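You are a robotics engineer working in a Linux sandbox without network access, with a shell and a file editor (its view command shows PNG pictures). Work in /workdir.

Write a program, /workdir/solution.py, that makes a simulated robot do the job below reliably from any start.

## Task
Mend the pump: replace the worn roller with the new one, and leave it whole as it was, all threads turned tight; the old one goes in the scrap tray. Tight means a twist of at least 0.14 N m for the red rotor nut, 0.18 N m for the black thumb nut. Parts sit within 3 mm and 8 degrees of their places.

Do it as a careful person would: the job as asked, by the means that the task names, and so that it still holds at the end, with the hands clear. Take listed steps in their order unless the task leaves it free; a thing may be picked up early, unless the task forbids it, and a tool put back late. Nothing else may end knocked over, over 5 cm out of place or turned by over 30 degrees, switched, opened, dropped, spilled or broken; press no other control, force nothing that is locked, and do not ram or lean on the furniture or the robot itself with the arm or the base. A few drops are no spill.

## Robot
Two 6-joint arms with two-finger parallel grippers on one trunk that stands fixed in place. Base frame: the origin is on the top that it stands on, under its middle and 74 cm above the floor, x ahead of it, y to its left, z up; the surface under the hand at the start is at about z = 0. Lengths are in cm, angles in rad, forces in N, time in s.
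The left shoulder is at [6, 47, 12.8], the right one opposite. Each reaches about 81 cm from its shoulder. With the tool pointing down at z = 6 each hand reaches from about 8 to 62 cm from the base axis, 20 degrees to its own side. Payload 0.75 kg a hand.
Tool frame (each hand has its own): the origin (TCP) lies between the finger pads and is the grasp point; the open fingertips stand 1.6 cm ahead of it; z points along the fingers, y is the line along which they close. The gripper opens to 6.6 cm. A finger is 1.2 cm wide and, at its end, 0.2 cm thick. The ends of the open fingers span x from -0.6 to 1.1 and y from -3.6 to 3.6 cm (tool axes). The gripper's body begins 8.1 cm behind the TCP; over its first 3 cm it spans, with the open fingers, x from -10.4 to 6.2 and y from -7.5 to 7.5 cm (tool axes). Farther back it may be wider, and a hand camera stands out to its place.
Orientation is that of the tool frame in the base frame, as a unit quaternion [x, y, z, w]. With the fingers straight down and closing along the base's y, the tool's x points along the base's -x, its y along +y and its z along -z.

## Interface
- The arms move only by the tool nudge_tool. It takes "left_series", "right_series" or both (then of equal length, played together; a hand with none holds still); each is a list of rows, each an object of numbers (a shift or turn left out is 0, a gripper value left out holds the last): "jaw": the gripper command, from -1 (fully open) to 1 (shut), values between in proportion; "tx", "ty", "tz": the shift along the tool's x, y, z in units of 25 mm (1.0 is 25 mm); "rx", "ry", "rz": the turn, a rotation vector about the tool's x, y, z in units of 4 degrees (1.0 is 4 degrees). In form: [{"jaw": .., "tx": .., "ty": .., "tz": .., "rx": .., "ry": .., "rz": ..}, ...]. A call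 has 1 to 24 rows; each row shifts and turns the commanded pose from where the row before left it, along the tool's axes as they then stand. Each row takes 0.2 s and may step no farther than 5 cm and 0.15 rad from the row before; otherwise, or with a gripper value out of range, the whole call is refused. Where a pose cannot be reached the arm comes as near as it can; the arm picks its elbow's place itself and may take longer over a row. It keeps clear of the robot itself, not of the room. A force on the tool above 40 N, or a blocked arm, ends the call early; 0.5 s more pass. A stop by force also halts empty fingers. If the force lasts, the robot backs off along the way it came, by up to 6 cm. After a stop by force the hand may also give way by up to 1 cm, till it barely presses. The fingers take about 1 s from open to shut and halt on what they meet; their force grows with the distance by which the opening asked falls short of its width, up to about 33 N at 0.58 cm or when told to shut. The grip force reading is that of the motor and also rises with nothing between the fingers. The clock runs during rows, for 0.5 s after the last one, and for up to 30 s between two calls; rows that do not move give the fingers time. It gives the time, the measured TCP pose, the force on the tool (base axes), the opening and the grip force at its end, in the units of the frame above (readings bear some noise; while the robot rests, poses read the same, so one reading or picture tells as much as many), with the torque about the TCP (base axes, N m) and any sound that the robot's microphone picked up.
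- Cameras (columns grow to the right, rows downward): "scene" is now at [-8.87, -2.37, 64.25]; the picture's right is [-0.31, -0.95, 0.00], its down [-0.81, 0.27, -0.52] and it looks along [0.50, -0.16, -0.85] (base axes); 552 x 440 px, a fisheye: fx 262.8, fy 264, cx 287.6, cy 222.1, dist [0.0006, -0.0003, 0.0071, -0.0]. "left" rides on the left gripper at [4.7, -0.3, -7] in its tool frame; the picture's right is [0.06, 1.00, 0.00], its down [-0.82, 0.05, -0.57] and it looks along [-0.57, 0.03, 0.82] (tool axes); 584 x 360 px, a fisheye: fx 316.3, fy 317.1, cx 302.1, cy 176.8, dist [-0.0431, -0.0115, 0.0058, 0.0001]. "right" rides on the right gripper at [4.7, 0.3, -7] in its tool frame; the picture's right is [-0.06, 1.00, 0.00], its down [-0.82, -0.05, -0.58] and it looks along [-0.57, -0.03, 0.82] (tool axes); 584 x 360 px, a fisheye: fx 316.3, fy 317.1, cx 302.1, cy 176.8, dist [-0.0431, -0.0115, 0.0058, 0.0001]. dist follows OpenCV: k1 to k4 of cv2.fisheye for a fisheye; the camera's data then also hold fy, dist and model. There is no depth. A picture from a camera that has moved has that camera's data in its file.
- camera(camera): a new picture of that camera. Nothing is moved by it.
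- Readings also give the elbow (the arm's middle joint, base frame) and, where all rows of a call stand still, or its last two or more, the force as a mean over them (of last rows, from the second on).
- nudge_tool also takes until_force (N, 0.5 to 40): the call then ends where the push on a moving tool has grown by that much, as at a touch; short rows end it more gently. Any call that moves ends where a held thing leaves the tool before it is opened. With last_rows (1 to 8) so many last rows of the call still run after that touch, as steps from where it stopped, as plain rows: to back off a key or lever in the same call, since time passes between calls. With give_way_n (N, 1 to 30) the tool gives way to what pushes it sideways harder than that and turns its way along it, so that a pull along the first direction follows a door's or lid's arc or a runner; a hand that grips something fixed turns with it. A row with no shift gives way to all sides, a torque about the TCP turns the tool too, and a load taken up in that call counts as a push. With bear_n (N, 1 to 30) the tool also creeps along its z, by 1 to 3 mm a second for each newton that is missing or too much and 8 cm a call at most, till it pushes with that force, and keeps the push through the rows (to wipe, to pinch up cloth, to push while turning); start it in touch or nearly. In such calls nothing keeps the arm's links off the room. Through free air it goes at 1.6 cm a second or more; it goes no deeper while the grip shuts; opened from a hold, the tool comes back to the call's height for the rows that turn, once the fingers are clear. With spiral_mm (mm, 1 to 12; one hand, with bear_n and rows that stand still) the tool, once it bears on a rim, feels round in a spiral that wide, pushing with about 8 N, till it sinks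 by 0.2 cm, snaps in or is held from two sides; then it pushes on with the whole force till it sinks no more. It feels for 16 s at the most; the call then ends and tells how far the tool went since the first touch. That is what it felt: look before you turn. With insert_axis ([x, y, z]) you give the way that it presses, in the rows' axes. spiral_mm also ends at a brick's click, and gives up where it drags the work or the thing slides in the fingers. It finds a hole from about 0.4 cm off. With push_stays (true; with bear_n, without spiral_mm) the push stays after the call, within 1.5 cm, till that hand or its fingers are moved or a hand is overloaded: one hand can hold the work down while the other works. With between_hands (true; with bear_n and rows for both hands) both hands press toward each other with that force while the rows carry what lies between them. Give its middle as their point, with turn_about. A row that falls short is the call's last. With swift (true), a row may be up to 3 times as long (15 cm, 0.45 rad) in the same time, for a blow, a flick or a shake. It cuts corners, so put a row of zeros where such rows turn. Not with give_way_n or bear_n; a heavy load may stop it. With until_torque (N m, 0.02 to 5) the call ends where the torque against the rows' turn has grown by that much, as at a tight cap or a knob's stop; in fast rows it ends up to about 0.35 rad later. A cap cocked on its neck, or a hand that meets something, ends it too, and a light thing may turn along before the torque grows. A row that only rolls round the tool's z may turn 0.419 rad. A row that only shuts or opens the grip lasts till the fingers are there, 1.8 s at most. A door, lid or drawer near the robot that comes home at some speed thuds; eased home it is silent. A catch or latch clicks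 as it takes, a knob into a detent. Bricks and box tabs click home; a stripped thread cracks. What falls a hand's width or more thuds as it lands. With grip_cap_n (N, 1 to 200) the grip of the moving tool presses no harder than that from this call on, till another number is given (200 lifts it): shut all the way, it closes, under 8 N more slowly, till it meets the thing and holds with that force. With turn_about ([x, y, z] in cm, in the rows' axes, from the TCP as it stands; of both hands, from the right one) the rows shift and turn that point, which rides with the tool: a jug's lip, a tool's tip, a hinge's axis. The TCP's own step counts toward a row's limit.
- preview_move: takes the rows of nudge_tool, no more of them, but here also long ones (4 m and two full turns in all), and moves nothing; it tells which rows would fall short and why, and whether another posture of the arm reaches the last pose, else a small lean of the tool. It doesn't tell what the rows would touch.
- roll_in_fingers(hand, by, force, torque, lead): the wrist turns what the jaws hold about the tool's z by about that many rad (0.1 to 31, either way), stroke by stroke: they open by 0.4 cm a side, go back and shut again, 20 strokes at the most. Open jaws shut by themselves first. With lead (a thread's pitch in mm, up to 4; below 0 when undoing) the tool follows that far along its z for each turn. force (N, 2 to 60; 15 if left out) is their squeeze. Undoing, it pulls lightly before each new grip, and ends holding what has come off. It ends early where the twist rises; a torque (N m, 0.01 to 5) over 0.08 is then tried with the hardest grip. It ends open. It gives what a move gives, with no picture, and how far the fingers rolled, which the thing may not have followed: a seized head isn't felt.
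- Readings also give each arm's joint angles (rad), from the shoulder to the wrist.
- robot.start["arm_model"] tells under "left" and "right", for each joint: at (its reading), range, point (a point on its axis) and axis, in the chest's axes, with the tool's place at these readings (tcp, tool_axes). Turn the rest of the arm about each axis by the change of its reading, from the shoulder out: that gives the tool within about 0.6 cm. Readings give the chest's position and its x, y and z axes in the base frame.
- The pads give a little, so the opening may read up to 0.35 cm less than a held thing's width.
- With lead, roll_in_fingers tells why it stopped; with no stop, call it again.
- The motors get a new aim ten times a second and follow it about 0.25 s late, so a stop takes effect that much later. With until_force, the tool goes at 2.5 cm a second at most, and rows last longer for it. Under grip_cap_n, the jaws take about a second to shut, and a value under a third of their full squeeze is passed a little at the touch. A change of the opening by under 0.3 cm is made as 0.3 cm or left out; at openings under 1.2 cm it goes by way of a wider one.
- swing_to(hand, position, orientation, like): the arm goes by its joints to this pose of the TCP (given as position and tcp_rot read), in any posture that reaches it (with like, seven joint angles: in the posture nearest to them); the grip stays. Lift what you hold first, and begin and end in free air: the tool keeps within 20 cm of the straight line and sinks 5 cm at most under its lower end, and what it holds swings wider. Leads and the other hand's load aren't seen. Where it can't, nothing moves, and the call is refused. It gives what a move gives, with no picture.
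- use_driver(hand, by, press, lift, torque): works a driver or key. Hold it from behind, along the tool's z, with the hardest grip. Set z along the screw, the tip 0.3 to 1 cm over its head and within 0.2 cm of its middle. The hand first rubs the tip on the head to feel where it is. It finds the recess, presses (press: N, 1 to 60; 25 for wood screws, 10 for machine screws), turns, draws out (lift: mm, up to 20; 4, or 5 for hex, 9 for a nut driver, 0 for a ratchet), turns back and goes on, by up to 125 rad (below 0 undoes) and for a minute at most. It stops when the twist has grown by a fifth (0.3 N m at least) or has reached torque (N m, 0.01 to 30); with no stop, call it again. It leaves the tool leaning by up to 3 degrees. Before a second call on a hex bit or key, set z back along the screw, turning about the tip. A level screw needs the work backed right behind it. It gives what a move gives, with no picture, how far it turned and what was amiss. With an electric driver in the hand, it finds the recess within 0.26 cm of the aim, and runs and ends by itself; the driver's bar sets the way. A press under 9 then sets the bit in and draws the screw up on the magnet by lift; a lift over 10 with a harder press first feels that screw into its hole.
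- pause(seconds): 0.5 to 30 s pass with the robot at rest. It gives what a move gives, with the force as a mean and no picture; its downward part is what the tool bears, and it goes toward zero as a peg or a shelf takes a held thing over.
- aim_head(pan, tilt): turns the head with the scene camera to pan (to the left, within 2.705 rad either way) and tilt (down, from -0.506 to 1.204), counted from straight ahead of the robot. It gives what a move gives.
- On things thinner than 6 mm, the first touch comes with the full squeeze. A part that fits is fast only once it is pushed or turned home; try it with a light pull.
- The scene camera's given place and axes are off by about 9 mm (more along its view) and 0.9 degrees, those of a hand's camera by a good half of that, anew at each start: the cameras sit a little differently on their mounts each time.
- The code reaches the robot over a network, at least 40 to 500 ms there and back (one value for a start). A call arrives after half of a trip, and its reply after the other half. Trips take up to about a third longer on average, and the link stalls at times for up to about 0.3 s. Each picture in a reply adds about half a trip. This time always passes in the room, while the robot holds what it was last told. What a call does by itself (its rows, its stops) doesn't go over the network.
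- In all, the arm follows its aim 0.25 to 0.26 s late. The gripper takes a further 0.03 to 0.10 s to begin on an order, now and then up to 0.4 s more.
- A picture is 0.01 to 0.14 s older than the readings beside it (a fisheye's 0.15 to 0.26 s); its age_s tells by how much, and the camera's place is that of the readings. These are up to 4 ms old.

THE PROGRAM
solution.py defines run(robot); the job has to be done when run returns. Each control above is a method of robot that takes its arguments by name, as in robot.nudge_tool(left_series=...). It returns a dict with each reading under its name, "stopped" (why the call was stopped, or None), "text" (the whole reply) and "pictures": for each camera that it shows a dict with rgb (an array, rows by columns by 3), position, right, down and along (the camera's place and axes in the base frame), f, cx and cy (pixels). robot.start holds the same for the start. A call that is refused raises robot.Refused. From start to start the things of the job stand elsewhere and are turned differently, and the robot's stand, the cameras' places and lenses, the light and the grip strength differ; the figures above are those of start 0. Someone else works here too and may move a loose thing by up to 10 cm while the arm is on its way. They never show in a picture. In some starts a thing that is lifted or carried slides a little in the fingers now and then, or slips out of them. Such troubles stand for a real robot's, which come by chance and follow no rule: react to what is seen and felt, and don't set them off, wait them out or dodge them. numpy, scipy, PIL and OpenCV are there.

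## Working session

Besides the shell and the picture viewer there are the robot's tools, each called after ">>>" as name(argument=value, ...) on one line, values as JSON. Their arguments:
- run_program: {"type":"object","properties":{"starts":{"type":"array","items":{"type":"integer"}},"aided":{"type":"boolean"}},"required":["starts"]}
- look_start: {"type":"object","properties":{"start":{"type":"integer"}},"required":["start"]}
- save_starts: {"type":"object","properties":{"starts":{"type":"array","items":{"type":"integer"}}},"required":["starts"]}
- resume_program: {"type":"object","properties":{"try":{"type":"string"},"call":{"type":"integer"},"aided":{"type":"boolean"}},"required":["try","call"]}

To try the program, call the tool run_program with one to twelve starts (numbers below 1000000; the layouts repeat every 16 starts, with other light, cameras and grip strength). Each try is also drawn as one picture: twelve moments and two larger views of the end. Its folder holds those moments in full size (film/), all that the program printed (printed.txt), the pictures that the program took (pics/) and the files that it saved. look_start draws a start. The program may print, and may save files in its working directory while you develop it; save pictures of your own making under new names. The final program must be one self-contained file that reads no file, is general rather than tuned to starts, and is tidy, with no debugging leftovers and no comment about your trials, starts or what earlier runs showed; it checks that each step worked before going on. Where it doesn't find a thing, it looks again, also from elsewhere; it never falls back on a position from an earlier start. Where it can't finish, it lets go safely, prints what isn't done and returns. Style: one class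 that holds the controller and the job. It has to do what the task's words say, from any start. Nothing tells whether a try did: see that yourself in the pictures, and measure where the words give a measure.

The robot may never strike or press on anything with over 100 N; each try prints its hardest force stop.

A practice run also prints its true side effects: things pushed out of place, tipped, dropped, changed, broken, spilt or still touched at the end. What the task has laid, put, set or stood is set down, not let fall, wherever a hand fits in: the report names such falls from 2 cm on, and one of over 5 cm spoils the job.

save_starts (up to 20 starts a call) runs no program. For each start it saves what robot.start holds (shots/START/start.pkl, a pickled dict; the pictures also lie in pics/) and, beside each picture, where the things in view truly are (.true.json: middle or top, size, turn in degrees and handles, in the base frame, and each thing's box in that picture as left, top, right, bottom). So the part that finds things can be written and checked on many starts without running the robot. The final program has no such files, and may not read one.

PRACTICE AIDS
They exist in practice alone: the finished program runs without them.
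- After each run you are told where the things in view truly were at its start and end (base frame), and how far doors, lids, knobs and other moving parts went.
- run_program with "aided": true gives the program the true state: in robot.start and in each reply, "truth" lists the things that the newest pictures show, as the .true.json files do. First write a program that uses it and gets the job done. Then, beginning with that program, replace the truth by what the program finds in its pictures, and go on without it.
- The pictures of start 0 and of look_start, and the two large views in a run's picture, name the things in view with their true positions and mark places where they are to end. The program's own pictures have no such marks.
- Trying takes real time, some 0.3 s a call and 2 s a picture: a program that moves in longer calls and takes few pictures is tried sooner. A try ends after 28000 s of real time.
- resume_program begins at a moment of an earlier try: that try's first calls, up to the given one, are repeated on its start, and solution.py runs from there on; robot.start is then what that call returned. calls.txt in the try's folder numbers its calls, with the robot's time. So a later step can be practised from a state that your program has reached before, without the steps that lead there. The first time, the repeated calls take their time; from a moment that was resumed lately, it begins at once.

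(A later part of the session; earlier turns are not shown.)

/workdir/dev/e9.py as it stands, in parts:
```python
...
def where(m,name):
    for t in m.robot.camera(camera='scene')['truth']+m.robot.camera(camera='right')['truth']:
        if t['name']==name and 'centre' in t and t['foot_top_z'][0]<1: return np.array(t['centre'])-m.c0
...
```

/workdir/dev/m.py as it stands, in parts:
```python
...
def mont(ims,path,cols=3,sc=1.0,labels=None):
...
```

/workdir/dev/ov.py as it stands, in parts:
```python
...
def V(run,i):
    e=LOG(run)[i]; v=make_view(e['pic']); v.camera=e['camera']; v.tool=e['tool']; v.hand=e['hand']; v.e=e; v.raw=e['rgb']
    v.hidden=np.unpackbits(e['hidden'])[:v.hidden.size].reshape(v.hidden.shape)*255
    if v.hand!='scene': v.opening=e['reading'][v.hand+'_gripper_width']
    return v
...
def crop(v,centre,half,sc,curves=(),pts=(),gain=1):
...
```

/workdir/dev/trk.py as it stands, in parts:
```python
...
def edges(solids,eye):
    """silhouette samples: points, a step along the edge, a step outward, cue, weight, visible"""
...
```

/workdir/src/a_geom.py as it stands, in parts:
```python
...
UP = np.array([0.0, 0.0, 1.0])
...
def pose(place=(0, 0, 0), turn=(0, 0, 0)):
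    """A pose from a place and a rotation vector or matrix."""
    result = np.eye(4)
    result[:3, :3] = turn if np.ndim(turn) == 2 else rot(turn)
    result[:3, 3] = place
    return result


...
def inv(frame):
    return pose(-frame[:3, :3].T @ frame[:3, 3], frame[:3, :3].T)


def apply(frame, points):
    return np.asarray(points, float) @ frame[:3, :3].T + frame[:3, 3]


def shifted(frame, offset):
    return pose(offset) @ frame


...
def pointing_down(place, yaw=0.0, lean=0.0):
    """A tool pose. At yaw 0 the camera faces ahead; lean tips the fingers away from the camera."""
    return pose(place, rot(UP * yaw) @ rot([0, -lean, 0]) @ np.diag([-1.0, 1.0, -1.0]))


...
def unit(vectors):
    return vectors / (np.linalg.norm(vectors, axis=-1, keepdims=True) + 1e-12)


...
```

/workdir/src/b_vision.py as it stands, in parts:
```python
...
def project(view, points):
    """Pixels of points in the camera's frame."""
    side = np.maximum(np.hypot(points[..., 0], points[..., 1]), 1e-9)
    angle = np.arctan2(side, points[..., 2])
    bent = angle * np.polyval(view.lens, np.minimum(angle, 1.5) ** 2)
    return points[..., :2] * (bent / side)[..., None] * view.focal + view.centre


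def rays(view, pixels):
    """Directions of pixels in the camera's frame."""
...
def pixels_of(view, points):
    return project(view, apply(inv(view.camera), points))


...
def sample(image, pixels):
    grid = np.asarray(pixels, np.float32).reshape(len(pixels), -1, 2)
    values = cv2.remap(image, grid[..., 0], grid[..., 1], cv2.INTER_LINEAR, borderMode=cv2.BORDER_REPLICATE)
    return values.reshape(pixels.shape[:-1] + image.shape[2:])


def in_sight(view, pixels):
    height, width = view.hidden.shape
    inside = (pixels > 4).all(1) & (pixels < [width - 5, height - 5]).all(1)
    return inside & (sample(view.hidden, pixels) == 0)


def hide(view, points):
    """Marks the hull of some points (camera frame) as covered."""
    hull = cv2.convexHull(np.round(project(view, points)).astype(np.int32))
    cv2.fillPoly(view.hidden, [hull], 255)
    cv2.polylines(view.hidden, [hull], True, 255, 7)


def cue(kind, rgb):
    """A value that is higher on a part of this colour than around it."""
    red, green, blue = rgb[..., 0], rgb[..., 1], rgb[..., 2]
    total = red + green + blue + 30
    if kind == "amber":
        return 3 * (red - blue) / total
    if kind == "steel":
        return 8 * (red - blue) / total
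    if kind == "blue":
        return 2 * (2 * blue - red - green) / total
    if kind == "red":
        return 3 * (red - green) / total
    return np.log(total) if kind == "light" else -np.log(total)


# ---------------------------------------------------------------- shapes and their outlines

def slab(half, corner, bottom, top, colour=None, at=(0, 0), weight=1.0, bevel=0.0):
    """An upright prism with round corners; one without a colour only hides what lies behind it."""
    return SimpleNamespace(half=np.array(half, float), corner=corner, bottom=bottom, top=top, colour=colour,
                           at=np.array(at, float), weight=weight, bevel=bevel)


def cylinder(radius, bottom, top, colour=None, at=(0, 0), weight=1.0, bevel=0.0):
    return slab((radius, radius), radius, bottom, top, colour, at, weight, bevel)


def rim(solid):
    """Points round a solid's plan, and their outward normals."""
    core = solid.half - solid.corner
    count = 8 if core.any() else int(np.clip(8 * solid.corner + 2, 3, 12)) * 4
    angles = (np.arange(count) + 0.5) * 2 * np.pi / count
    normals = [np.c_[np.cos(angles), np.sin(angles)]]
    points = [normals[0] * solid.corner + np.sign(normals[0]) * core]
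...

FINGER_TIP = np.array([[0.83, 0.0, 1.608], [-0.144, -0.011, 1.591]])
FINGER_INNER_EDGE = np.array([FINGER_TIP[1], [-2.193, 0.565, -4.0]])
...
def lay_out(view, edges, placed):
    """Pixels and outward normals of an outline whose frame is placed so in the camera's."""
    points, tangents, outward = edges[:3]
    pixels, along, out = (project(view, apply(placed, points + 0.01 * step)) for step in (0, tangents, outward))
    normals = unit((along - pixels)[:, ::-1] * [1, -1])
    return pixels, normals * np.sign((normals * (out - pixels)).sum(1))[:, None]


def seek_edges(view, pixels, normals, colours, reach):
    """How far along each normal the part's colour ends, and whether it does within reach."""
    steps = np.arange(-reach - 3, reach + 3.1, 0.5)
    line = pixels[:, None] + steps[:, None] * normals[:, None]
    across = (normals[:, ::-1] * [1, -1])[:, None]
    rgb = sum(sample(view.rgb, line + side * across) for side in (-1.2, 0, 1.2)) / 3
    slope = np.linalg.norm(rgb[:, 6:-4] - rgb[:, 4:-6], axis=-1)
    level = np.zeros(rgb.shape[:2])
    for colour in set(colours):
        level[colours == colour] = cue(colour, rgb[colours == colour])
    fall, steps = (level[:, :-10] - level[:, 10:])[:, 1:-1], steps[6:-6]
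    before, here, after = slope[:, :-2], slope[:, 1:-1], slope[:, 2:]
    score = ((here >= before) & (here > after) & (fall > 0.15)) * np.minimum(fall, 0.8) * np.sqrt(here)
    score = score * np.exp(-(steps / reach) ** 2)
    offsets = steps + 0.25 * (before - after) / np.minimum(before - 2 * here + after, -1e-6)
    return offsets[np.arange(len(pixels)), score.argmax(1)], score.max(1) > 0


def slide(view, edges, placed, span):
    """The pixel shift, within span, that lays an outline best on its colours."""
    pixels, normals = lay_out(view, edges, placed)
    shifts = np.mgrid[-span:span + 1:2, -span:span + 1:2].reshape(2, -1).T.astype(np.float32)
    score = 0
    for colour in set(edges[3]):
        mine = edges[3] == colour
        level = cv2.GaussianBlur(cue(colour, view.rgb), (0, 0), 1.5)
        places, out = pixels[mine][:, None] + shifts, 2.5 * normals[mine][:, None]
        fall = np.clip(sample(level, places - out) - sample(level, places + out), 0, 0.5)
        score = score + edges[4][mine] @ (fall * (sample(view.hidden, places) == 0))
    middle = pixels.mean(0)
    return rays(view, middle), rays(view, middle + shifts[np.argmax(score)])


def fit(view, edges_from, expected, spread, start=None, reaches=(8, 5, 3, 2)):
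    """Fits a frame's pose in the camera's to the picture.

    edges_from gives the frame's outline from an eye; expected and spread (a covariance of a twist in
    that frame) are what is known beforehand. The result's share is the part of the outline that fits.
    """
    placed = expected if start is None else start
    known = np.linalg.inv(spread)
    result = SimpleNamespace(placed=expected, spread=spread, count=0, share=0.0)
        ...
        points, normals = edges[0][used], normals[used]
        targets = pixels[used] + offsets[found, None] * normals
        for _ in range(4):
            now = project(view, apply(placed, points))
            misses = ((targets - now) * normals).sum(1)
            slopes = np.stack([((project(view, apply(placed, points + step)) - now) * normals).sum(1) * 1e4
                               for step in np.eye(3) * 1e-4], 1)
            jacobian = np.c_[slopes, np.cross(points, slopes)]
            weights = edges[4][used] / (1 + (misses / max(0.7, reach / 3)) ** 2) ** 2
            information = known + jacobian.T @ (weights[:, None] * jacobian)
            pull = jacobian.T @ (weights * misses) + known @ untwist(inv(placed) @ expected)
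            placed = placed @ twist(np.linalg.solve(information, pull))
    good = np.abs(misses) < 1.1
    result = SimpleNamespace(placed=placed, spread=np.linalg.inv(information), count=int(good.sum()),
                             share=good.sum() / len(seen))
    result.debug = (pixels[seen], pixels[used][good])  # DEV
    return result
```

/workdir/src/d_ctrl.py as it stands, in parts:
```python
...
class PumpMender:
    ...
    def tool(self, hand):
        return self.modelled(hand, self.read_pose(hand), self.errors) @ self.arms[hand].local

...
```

View /workdir/view/a.png

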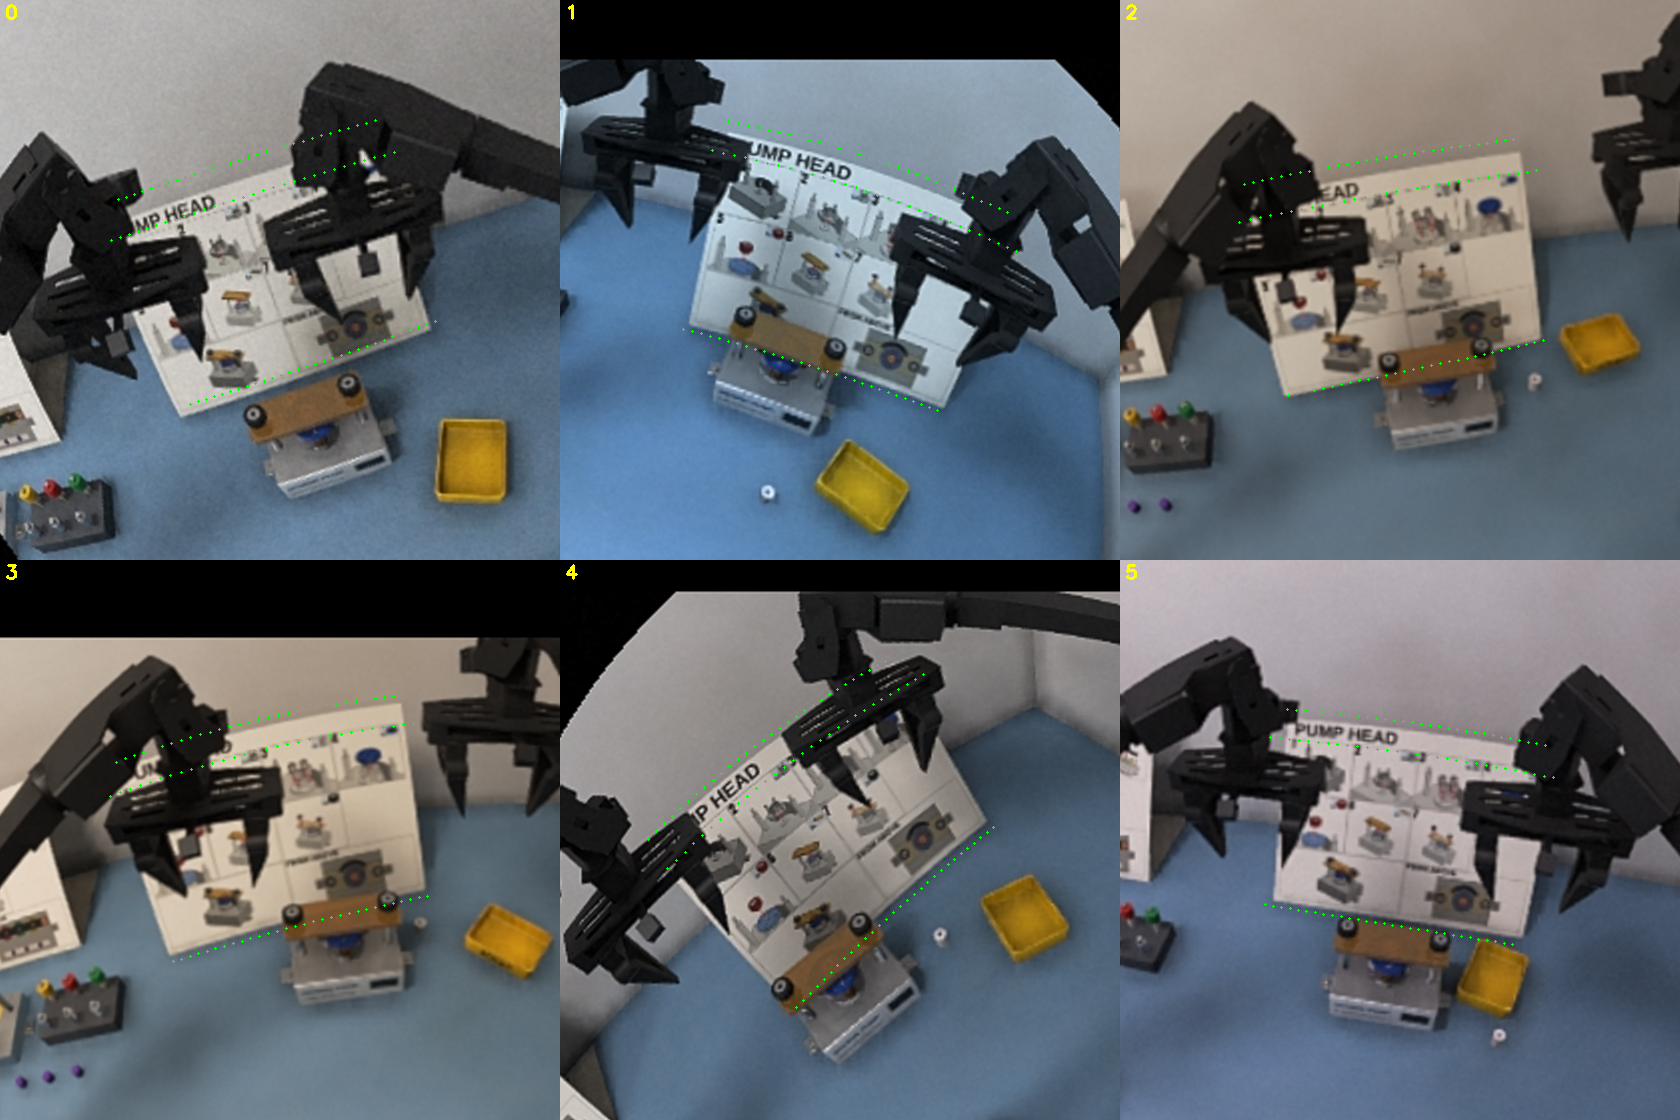

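```bash
cd /workdir; python3 - <<'E'
p='src/b_vision.py'; s=open(p).read()
a=s.index('def hide('); b=s.index('FINGER_TIP = ')
s=s[:a]+'''def hide(view, points):
    """Marks the hull of some points (camera frame) as covered."""
    pixels = np.clip(project(view, points), -2000, 2000)
    hull = cv2.convexHull(np.round(pixels).astype(np.int32))
    cv2.fillPoly(view.hidden, [hull], 255)
    cv2.polylines(view.hidden, [hull], True, 255, 7)


def without(view, solids, place=np.eye(4)):
    """The same picture with these solids marked as covered."""
    view = SimpleNamespace(**{**vars(view), "hidden": view.hidden.copy()})
    for solid in solids:
        hide(view, apply(inv(view.camera) @ place, corners([solid])))
    return view


# What tells a part from its surroundings: weights of the shares of red, green and blue, and of brightness.
CUES = {"amber": (3, 0, -3, 0), "steel": (8, 0, -8, 0), "blue": (-2, -2, 4, 0), "red": (3, -3, 0, 0),
        "not red": (-3, 3, 0, 0), "light": (0, 0, 0, 1), "dark": (0, 0, 0, -1)}


def contrast(colour, inner, outer):
    """How well two colours suit the inside and the outside of an edge."""
    if colour == "any":
        return np.linalg.norm(np.log((inner + 10) / (outer + 10)), axis=-1)
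    totals = inner.sum(-1, keepdims=True) + 30, outer.sum(-1, keepdims=True) + 30
    return np.concatenate([inner / totals[0] - outer / totals[1], np.log(totals[0] / totals[1])], -1) @ CUES[colour]


# ---------------------------------------------------------------- shapes and their outlines

def slab(half, corner, bottom, top, colour=None, at=(0, 0), **details):
    """An upright prism with round corners; one without a colour only hides what lies behind it.

    weight is how far its outline is trusted, bevel the radius of its top edge, and an arc (half an
    angle) makes a cylinder a piece of a wall 1 cm thick.
    """
    return SimpleNamespace(**{"weight": 1.0, "bevel": 0.0, "arc": None, **details}, half=np.array(half, float),
                           corner=corner, bottom=bottom, top=top, colour=colour, at=np.array(at, float))


def cylinder(radius, bottom, top, colour=None, at=(0, 0), **details):
    return slab((radius, radius), radius, bottom, top, colour, at, **details)


def set_at(solids, place, trust=1.0):
    return [SimpleNamespace(**{**vars(solid), "at": solid.at + place[:2], "bottom": solid.bottom + place[2],
                               "top": solid.top + place[2], "weight": solid.weight * trust}) for solid in solids]


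def rim(solid):
    """Points round a solid's plan, and their outward normals."""
    core = solid.half - solid.corner
    count = 8 if core.any() else int(np.clip(8 * solid.corner + 2, 3, 12)) * 4
    angles = ((np.arange(count) + 0.5) * 2 / count - 1) * (solid.arc or np.pi)
    normals = [np.c_[np.cos(angles), np.sin(angles)]]
    points = [normals[0] * solid.corner + np.sign(normals[0]) * core]
    for axis in np.flatnonzero(core):
        along = np.linspace(-1, 1, int(4.5 * core[axis]) + 2)[:, None] * core * np.eye(2)[axis]
        for normal in (np.eye(2)[1 - axis], -np.eye(2)[1 - axis]):
            points.append(along + normal * solid.half)
            normals.append(np.tile(normal, (len(along), 1)))
    return np.vstack(points) + solid.at, np.vstack(normals)


def corners(solids):
    plans = [(rim(solid)[0], z) for solid in solids for z in (solid.bottom, solid.top)]
    return np.vstack([np.c_[plan, np.full(len(plan), z)] for plan, z in plans])


def plan_distance(solid, points):
    offsets = points[..., :2] - solid.at
    beyond = np.linalg.norm(np.maximum(np.abs(offsets) - (solid.half - solid.corner), 0), axis=-1) - solid.corner
    if solid.arc is None:
        return beyond
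    bearing = np.abs(np.arctan2(offsets[..., 1], offsets[..., 0]))
    return np.maximum(np.abs(beyond + 0.5) - 0.5, (bearing - solid.arc) * solid.corner)


def distance(solid, points):
    return np.maximum(plan_distance(solid, points), np.maximum(points[:, 2] - solid.top, solid.bottom - points[:, 2]))


def covers(solid, eye, points):
    """Whether a solid stands between the eye and each point."""
    if solid.top - solid.bottom < 0.1:
        return np.zeros(len(points), bool)
    way = points - eye
    drop = np.where(np.abs(way[:, 2:]) < 1e-6, 1e-6, way[:, 2:])
    ends = np.clip(np.sort((np.array([solid.bottom + 0.03, solid.top - 0.03]) - eye[2]) / drop, axis=1), 0, 1)
    parts = ends[:, :1] + (ends[:, 1:] - ends[:, :1]) * np.linspace(0, 1, 14)
    near = plan_distance(solid, eye + parts[..., None] * way[:, None]).min(1) < 0.08
    return near & (ends[:, 1] > ends[:, 0])


def silhouette(solid, eye):
    """Points on a solid's outline, with their tangents and outward directions."""
    plan, normals = rim(solid)
    facing = ((eye[:2] - plan) * normals).sum(1) > 0
    upper, lower = facing != (eye[2] > solid.top), (facing != (eye[2] < solid.bottom)) & (not solid.bevel)
    if solid.top == solid.bottom:
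        upper, lower = np.full(len(plan), eye[2] > solid.top), np.zeros(len(plan), bool)
    rows = np.r_[np.flatnonzero(upper), np.flatnonzero(lower)]
    side = np.repeat([1.0, -1.0], [upper.sum(), lower.sum()])
    points = np.c_[plan[rows], np.where(side > 0, solid.top, solid.bottom)]
    tangents = np.c_[-normals[rows, 1], normals[rows, 0], 0 * side]
    diagonal = np.c_[normals[rows], side * (solid.top > solid.bottom)]
    outward = unit(np.cross(tangents, points - eye))
    outward *= np.sign((outward * diagonal).sum(1))[:, None]
    points += solid.bevel * (outward - diagonal)
    away = np.linalg.norm(eye[:2] - solid.at)
    if np.all(solid.half == solid.corner) and not solid.arc and solid.top - solid.bottom > 1 and away > solid.corner + 0.5:
        heights = np.arange(solid.bottom + 0.25, solid.top - 0.2, max(0.2, (solid.top - solid.bottom) / 14))
        for angle in np.arctan2(*(eye[:2] - solid.at)[::-1]) + np.array([-1, 1]) * np.arccos(solid.corner / away):
            normal = np.array([np.cos(angle), np.sin(angle), 0])
            points = np.vstack([points, np.r_[solid.at, 0] + solid.corner * normal + heights[:, None] * UP])
            tangents = np.vstack([tangents, np.tile(UP, (len(heights), 1))])
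            outward = np.vstack([outward, np.tile(normal, (len(heights), 1))])
    return points, tangents, outward


def outline(solids, eye):
    """The visible outline of solids: points, tangents, outward directions, colours and weights."""
    found = []
    for solid in solids:
        if solid.colour:
            points, tangents, outward = silhouette(solid, eye)
            each = np.ones(len(points))
            found.append((points, tangents, outward, np.full(len(points), solid.colour), solid.weight * each,
                          len(found) * each))
    *columns, owners = [np.concatenate(column) for column in zip(*found)]
    seen = np.ones(len(owners), bool)
    for index, solid in enumerate(sorted(solids, key=lambda solid: not solid.colour)):
        seen &= (owners == index) | ~covers(solid, eye, columns[0])
    return [column[seen] for column in columns]


'''+s[b:]
s=s.replace('''    level = np.zeros(rgb.shape[:2])
    for colour in set(colours):
        level[colours == colour] = cue(colour, rgb[colours == colour])
    fall, steps = (level[:, :-10] - level[:, 10:])[:, 1:-1], steps[6:-6]
''','''    fall, steps = np.zeros((len(pixels), len(steps) - 12)), steps[6:-6]
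    for colour in set(colours):
        fall[colours == colour] = contrast(colour, rgb[colours == colour, 1:-11], rgb[colours == colour, 11:-1])
''')
a=s.index('def slide('); b=s.index('def fit(')
s=s[:a]+'''def agreement(view, edges, pixels, normals):
    """How well each of several layouts (second axis) of an outline lies on its colours."""
    score = 0
    for colour in set(edges[3]):
        mine = edges[3] == colour
        inner, outer = (sample(view.rgb, pixels[mine] + side * normals[mine]) for side in (-2, 2))
        fall = np.clip(contrast(colour, inner, outer), 0, 0.5) * (sample(view.hidden, pixels[mine]) == 0)
        score = score + edges[4][mine] @ fall
    return score


def slide(view, edges, placed, span):
    """The rays to an outline's middle, as expected and where it lies best within span pixels."""
    pixels, normals = lay_out(view, edges, placed)
    shifts = np.mgrid[-span:span + 1:2, -span:span + 1:2].reshape(2, -1).T
    score = agreement(view, edges, pixels[:, None] + shifts, normals[:, None])
    middle = np.median(pixels, 0)
    return rays(view, middle), rays(view, middle + shifts[np.argmax(score)])


'''+s[b:]
s=s.replace('''            weights = edges[4][used] / (1 + (misses / max(0.7, reach / 3)) ** 2) ** 2
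''','''            weights = edges[4][used] / (1 + edges[4][used] * (misses / max(0.7, reach / 3)) ** 2) ** 2
''').replace("good = np.abs(misses) < 1.1","good = edges[4][used] * misses ** 2 < 1.2")
s+='''

def match(view, solids, expected, spread, span=0, starts=()):
    """Fits a part's pose in the pump's frame, from the expected one and from other likely starts."""
    to_camera, fits = inv(view.camera), []
    for start in [expected, *starts]:
        start = to_camera @ start
        if span:
            before, after = slide(view, outline(solids, inv(start)[:3, 3]), start, span)
            start = shifted(start, np.linalg.norm(start[:3, 3]) * (after - before))
        fits.append(fit(view, lambda eye: outline(solids, eye), to_camera @ expected, spread, start, (6, 4, 3, 2)))
    best = max(fits, key=lambda found: found.count)
    best.place = view.camera @ best.placed
    return best


# ---------------------------------------------------------------- the bench seen from above

CELL = 0.25
GRID = np.stack(np.meshgrid(np.arange(-34, 24, CELL), np.arange(-42, 42, CELL), indexing="ij"), -1)
BENCH_RGB = np.array([95.0, 120.0, 143.0])


def bench_map(view, height):
    """Masks over GRID, at this height, of what is in sight and of the colours there."""
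    points = apply(inv(view.camera), np.dstack([GRID, np.full(GRID.shape[:2], height)]))
    pixels = project(view, points)
    seen = in_sight(view, pixels.reshape(-1, 2)).reshape(GRID.shape[:2])
    seen &= points[..., 2] > 0.4 * np.linalg.norm(points, axis=-1)
    rgb = sample(view.rgb, pixels)
    lit = rgb[seen & (GRID[..., 0] < 14) & (rgb.sum(-1) > 150) & (rgb[..., 2] > 1.12 * rgb[..., 0])]
    if len(lit) > 200:
        rgb = rgb * BENCH_RGB / np.median(lit, 0)
    total = rgb.sum(-1) + 30
    cold, warm, light = (rgb[..., 2] - rgb[..., 0]) / total, (rgb[..., 0] - rgb[..., 1]) / total, total / 388
    masks = {"bench": (cold > 0.07) & (cold < 0.22) & (light > 0.35), "black": (light < 0.5) & (np.abs(cold) < 0.07),
             "red": warm > 0.24, "blue": cold > 0.27, "white": (np.abs(cold) < 0.06) & (light > 0.7),
             "amber": (cold < -0.1) & (cold > -0.34) & (warm < 0.2), "yellow": (cold < -0.34) & (warm < 0.22),
             "brown": (cold < -0.1) & (cold > -0.38) & (warm > 0.09) & (warm < 0.24), "seen": seen}
    return {name: mask & seen for name, mask in masks.items()}


def patches(masks, colour, area):
    """The places and long axes of patches of a colour that have about this area."""
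    kernel = np.ones((3, 3), np.uint8)
    mask = cv2.morphologyEx(masks[colour].astype(np.uint8), cv2.MORPH_CLOSE, kernel, iterations=2)
    count, labels = cv2.connectedComponents(cv2.morphologyEx(mask, cv2.MORPH_OPEN, kernel))
    found = []
    for label in range(1, count):
        cells = GRID[labels == label]
        if 0.3 < len(cells) * CELL ** 2 / area < 3.2:
            spreads, axes = np.linalg.eigh(np.cov(cells.T))
            around = cv2.dilate((labels == label).astype(np.uint8), kernel, iterations=4).astype(bool) & (labels != label)
            if spreads[1] < 0.6 * area + 0.3 or colour == "amber":
                found.append(SimpleNamespace(at=cells.mean(0), yaw=np.arctan2(-axes[0, 1], axes[1, 1]),
                                             alone=masks["bench"][around].sum() / (masks["seen"][around].sum() + 1)))
    return found
'''
open(p,'w').write(s)
E
cat > src/c_parts.py <<'E'


# ---------------------------------------------------------------- the pump and its parts

POSTS = (np.array([0.0, 6.0]), np.array([0.0, -6.0]))
PIN_CIRCLE = 1.9
PINS = [PIN_CIRCLE * np.array([np.cos(angle), np.sin(angle)]) for angle in np.arange(4) * np.pi / 2]
FRAME = [slab((5.5, 7.5), 0.25, -0.25, 5.0, "steel", weight=0.4, bevel=0.25),
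         slab((1.2, 9.9), 0.1, 0.0, 0.4), cylinder(4.0, 5.0, 8.4, "dark", arc=0.98, weight=0.5),
         cylinder(2.8, 5.0, 6.2), cylinder(2.75, 6.2, 8.4), cylinder(0.3, 8.4, 10.3)]
for post in POSTS:
    FRAME += [cylinder(0.7, 5.0, 11.3, at=post), cylinder(0.3, 11.3, 13.1, at=post)]
TRAY = [slab((4.25, 5.5), 0.8, 0.0, 2.8)]
TRAY_FLOOR = 0.4
THREAD = 0.6
PITCH = 0.1


def make_part(name, solids, colour, width, seat, entry, grip, ahead=0.0, tight=None):
    """A part, with its origin under its middle.

    entry is how far over its seat it first meets its pin; the TCP takes it grip above its origin and
    ahead beyond its axis; tight is the twist that a nut is given.
    """
    height = max(solid.top for solid in solids)
    return SimpleNamespace(name=name, solids=solids, colour=colour, width=width, height=height, seat=pose(seat),
                           entry=entry, grip=grip, ahead=ahead, tight=tight, state="fitted", place=pose(seat),
                           area=4 * np.prod(solids[0].half) * (0.8 if name != "guard" else 1))


def make_nut(name, colour, seat, tight):
    head, insert = ("red", "not red") if colour == "red" else ("dark", "light")
    solids = [cylinder(1.33, 0.6, 1.8, head, weight=0.12), cylinder(0.8, 0.0, 0.6),
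              cylinder(0.8, 1.8, 1.8, insert), cylinder(0.31, 1.8, 1.8, "dark", weight=0.5)]
    return make_part(name, solids, colour, 2.7, seat, 1.0, 2.3, tight=tight)


def make_roller(name, colour):
    solids = [cylinder(0.85, 0.0, 2.2, "any"), cylinder(0.85, 2.2, 2.2, "any", weight=0.5),
              cylinder(0.43, 2.2, 2.2, "any", weight=0.5)]
    return make_part(name, solids, colour, 1.7, (0, 0, 6.2), 2.9, 2.6, ahead=0.25)


def make_parts():
    parts = [make_nut("left thumb nut", "black", (*POSTS[0], 12.1), 0.3),
             make_nut("right thumb nut", "black", (*POSTS[1], 12.1), 0.3),
             make_part("guard", [slab((2.69, 7.49), 0.8, 0.0, 0.78, "amber")], "amber", 5.4, (0, 0, 11.3), 1.8, 1.6),
             make_nut("rotor nut", "red", (0, 0, 9.3), 0.25),
             make_part("disc", [cylinder(2.71, 0.0, 0.8, "blue")], "blue", 5.4, (0, 0, 8.5), 1.8, 1.6, ahead=0.2),
             make_roller("worn roller", "brown"), make_roller("new roller", "white")]
    parts[-1].state, parts[-1].place = "loose", None
    return {part.name: part for part in parts}


def rotor_solids(bare=None):
    """The rollers and pins in the rotor's frame; one pin may be bare."""
    solids = [cylinder(0.75, 6.2, 8.5), cylinder(0.3, 8.5, 10.3)]
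    for index, pin in enumerate(PINS):
        solids.append(cylinder(0.2, 9.1, 9.1, "any", pin, weight=0.5))
        if index == bare:
            solids.append(cylinder(0.28, 6.2, 9.0, "any", pin))
        else:
            solids += [cylinder(0.85, 6.2, 8.4, at=pin), cylinder(0.28, 8.4, 9.0, at=pin),
                       cylinder(0.85, 8.4, 8.4, "any", pin, weight=0.5), cylinder(0.43, 8.4, 8.4, "any", pin, weight=0.5)]
    return solids


def hole_yaw(view, disc):
    """By how much, within an eighth of a turn, the pin holes are turned from a disc's axes."""
    angles = np.arange(120) * 2 * np.pi / 120
    rings = np.stack([np.c_[radius * np.cos(angles), radius * np.sin(angles), np.full(120, 0.8)]
                      for radius in PIN_CIRCLE + np.linspace(-0.35, 0.35, 7)], 1)
    colours = np.log(sample(view.rgb, pixels_of(view, apply(disc, rings))) + 10)
    face = np.median(colours[(np.arange(120)[:, None] + np.arange(-14, 15)) % 120], axis=(1, 2))
    holes = np.clip(np.linalg.norm(colours - face[:, None], axis=-1) - 0.06, 0, 0.12).sum(1)
    return np.angle(holes @ np.exp(4j * angles)) / 4


def gripper_points(opening):
    """Points on the fingers, the gripper's body, its bracket and the wrist, in the tool's frame."""
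    points = [[x, side * min(opening / 2 + y, 7.5), 1.6 - back] for side in (-1, 1) for back in (0, 1, 2, 3.5, 5, 7)
              for x in (-0.2 - 0.37 * back, 0.9 + 0.3 * back) for y in (0.1 * back, 0.3 + 0.6 * back)]
    for z in (-8.1, -11.0):
        points += [[x, y, z] for x in np.linspace(-4, 6.2, 7) for y in np.linspace(-7.5, 7.5, 9)]
        points += [[x, y, z] for x in np.linspace(-10.4, -5.5, 4) for y in np.linspace(-4, 4, 5)]
    points += [[x, y, -6.0] for x in (3.2, 6.2) for y in (-2, 0, 2)]
    points += [[5 * np.cos(angle), 5 * np.sin(angle), z] for angle in np.arange(8) * np.pi / 4 for z in (-15, -19, -23)]
    return np.array(points)
E
cat > dev/t10.py <<'E'
from ov import *
import time
P=make_parts()
HELD=np.diag([.3,.3,.3,.1,.1,.1])**2
def held(run,idx,name,g0,ims=None):
    for i in idx:
        v=V(run,i); p=P[name]; t=time.time()
        f=match(v,p.solids,v.tool@g0,HELD if name=='guard' else np.diag([.3,.3,.3,.1,.1,.001])**2,span=10)
        g=inv(v.tool)@f.place
        print(name,i,f.count,round(f.share,2),np.round(10*g[:3,3],1),'tilt',np.round(np.degrees(g[:2,2]),1),'yaw',round(np.degrees(np.arctan2(g[1,0],-g[0,0])),1), 'holes %.1f'%np.degrees(hole_yaw(v,f.place)) if name=='disc' else '','sd',np.round(10*np.sqrt(np.diag(f.spread))[:3],2),np.round(np.degrees(np.sqrt(np.diag(f.spread))[3:]),1),'%.2fs'%(time.time()-t))
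        if i==idx[-1] or i==idx[0]: IM.append(crop(v,f.place[:3,3]+[0,0,1],120 if name in('guard','disc') else 80,2 if name in('guard','disc') else 3,pts=[(f.debug[0],(255,0,0)),(f.debug[1],(0,255,0))]))
IM=[]
def G(z,x=0,yaw=0): return inv(pointing_down([x,0,z],yaw))
held('007',[15,16,17,18,19],'right thumb nut',G(1.0))
held('007',[31,32,33,34,35],'left thumb nut',G(1.4))
held('008',[9,10,11,12,13],'rotor nut',G(1.3))
held('007',[40,41,42,43,44],'guard',G(.9,0,-np.pi/2))
held('008',[20,21,22,23],'disc',G(1.25,0,-.8))
held('010',[0,1],'disc',G(1.25,0,-.8))
held('010',[12,13],'worn roller',G(2.2,.2))
held('010',[22,23,24],'new roller',G(2.45,.25))
mont(IM,'/workdir/view/a.png',4,1)
E
cd dev; python3 t10.py
```

```text
right thumb nut 15 69 0.92 [-0.8  0.1  9.9] tilt [-0.3  0.3] yaw -0.0  sd [0.64 0.39 0.52] [1.3 1.  0.1] 0.02s
right thumb nut 16 68 0.91 [-0.9  0.  10. ] tilt [-0.2  0.3] yaw -0.0  sd [0.63 0.39 0.51] [1.3 1.  0.1] 0.02s
right thumb nut 17 70 0.93 [-0.8  0.1  9.9] tilt [-0.3  0.3] yaw -0.0  sd [0.62 0.39 0.51] [1.2 1.  0.1] 0.02s
right thumb nut 18 69 0.92 [-0.8  0.   9.9] tilt [-0.3  0.5] yaw -0.0  sd [0.62 0.39 0.5 ] [1.3 1.  0.1] 0.02s
right thumb nut 19 66 0.88 [-0.8  0.   9.9] tilt [-0.2  0.4] yaw -0.0  sd [0.66 0.4  0.53] [1.3 1.1 0.1] 0.02s
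left thumb nut 31 72 0.91 [ 1.5  0.  13.8] tilt [-0.6  0.6] yaw -0.0  sd [0.58 0.4  0.5 ] [1.3 1.  0.1] 0.01s
left thumb nut 32 72 0.91 [ 1.5  0.  13.8] tilt [-0.5  0.5] yaw -0.0  sd [0.58 0.4  0.5 ] [1.3 1.  0.1] 0.01s
left thumb nut 33 74 0.94 [ 1.4  0.  13.9] tilt [-0.5  0.6] yaw -0.0  sd [0.58 0.4  0.5 ] [1.3 1.  0.1] 0.02s
left thumb nut 34 71 0.9 [ 1.5  0.  13.9] tilt [-0.6  0.6] yaw -0.0  sd [0.59 0.4  0.5 ] [1.3 1.1 0.1] 0.01s
left thumb nut 35 67 0.85 [ 1.5  0.  13.9] tilt [-0.6  0.5] yaw -0.0  sd [0.63 0.42 0.53] [1.4 1.1 0.1] 0.01s
rotor nut 9 71 0.9 [ 1.4  0.2 13.5] tilt [-0.3 -0.2] yaw 0.0  sd [0.57 0.4  0.49] [1.3 1.  0.1] 0.02s
rotor nut 10 76 0.96 [ 1.4  0.2 13.5] tilt [-0.3 -0.2] yaw 0.0  sd [0.57 0.39 0.49] [1.3 1.  0.1] 0.01s
rotor nut 11 74 0.94 [ 1.4  0.1 13.5] tilt [-0.4  0. ] yaw -0.0  sd [0.58 0.39 0.5 ] [1.3 1.  0.1] 0.02s
rotor nut 12 71 0.9 [ 1.5  0.1 15.3] tilt [-0.4 -0. ] yaw 0.0  sd [0.59 0.41 0.52] [1.3 1.1 0.1] 0.01s
rotor nut 13 73 0.92 [ 1.5  0.1 15.3] tilt [-0.4 -0.1] yaw 0.0  sd [0.59 0.41 0.52] [1.3 1.1 0.1] 0.01s
guard 40 38 0.69 [1.1 0.1 7.7] tilt [-0.  -2.8] yaw 90.9  sd [0.09 1.08 0.25] [0.3 1.3 0.2] 0.01s
guard 41 47 0.85 [1.5 0.2 8. ] tilt [-0.1 -0.9] yaw 90.8  sd [0.07 0.72 0.18] [0.3 0.6 0.1] 0.01s
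guard 42 52 0.95 [1.5 0.2 8. ] tilt [-0.1 -0.9] yaw 90.8  sd [0.06 0.62 0.16] [0.2 0.6 0.1] 0.01s
guard 43 54 1.0 [1.6 0.2 8. ] tilt [-0. -1.] yaw 90.8  sd [0.06 0.6  0.16] [0.2 0.6 0.1] 0.01s
guard 44 54 1.0 [1.7 0.1 7.9] tilt [-0. -1.] yaw 90.8  sd [0.06 0.61 0.16] [0.2 0.6 0.1] 0.01s
disc 20 35 1.0 [-0.7  0.4 11.8] tilt [ 0. -0.] yaw 45.8 holes 0.6 sd [0.17 0.17 0.43] [0.9 0.9 0.1] 0.01s
disc 21 35 1.0 [-0.6  0.3 11.7] tilt [-0.4  0.8] yaw 45.8 holes 0.5 sd [0.18 0.18 0.43] [0.9 0.9 0.1] 0.01s
disc 22 35 1.0 [-0.6  0.4 11.7] tilt [-0.2  0.6] yaw 45.8 holes 0.6 sd [0.16 0.18 0.43] [0.9 0.9 0.1] 0.01s
disc 23 34 0.97 [-0.7  0.4 11.9] tilt [0.1 0.4] yaw 45.8 holes 0.6 sd [0.16 0.18 0.41] [0.9 1.  0.1] 0.01s
disc 0 35 1.0 [-1.4  0.4  7. ] tilt [ 0.9 -0.3] yaw 45.8 holes -0.6 sd [0.15 0.16 0.38] [0.8 0.8 0.1] 0.01s
disc 1 35 1.0 [-1.4  0.4  7.2] tilt [ 1.1 -0.1] yaw 45.8 holes -0.7 sd [0.17 0.17 0.42] [0.9 0.9 0.1] 0.01s
worn roller 12 52 0.87 [ 1.2  0.2 23.2] tilt [-0.6 -1.1] yaw 0.0  sd [0.31 0.23 0.55] [0.7 0.7 0.1] 0.01s
worn roller 13 51 0.85 [ 1.   0.2 23.4] tilt [-0.7 -0.6] yaw 0.0  sd [0.27 0.21 0.52] [0.7 0.6 0.1] 0.01s
new roller 22 52 0.88 [ 2.8  0.  25.3] tilt [-1.4  0.1] yaw -0.0  sd [0.3  0.21 0.61] [0.7 0.7 0.1] 0.01s
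new roller 23 55 0.93 [ 2.6  0.  25.9] tilt [-1.9  0.3] yaw -0.0  sd [0.27 0.2  0.51] [0.7 0.6 0.1] 0.01s
new roller 24 45 0.76 [ 2.6  0.  25.8] tilt [-1.7  0.3] yaw -0.0  sd [0.33 0.23 0.62] [0.8 0.7 0.1] 0.01s
```

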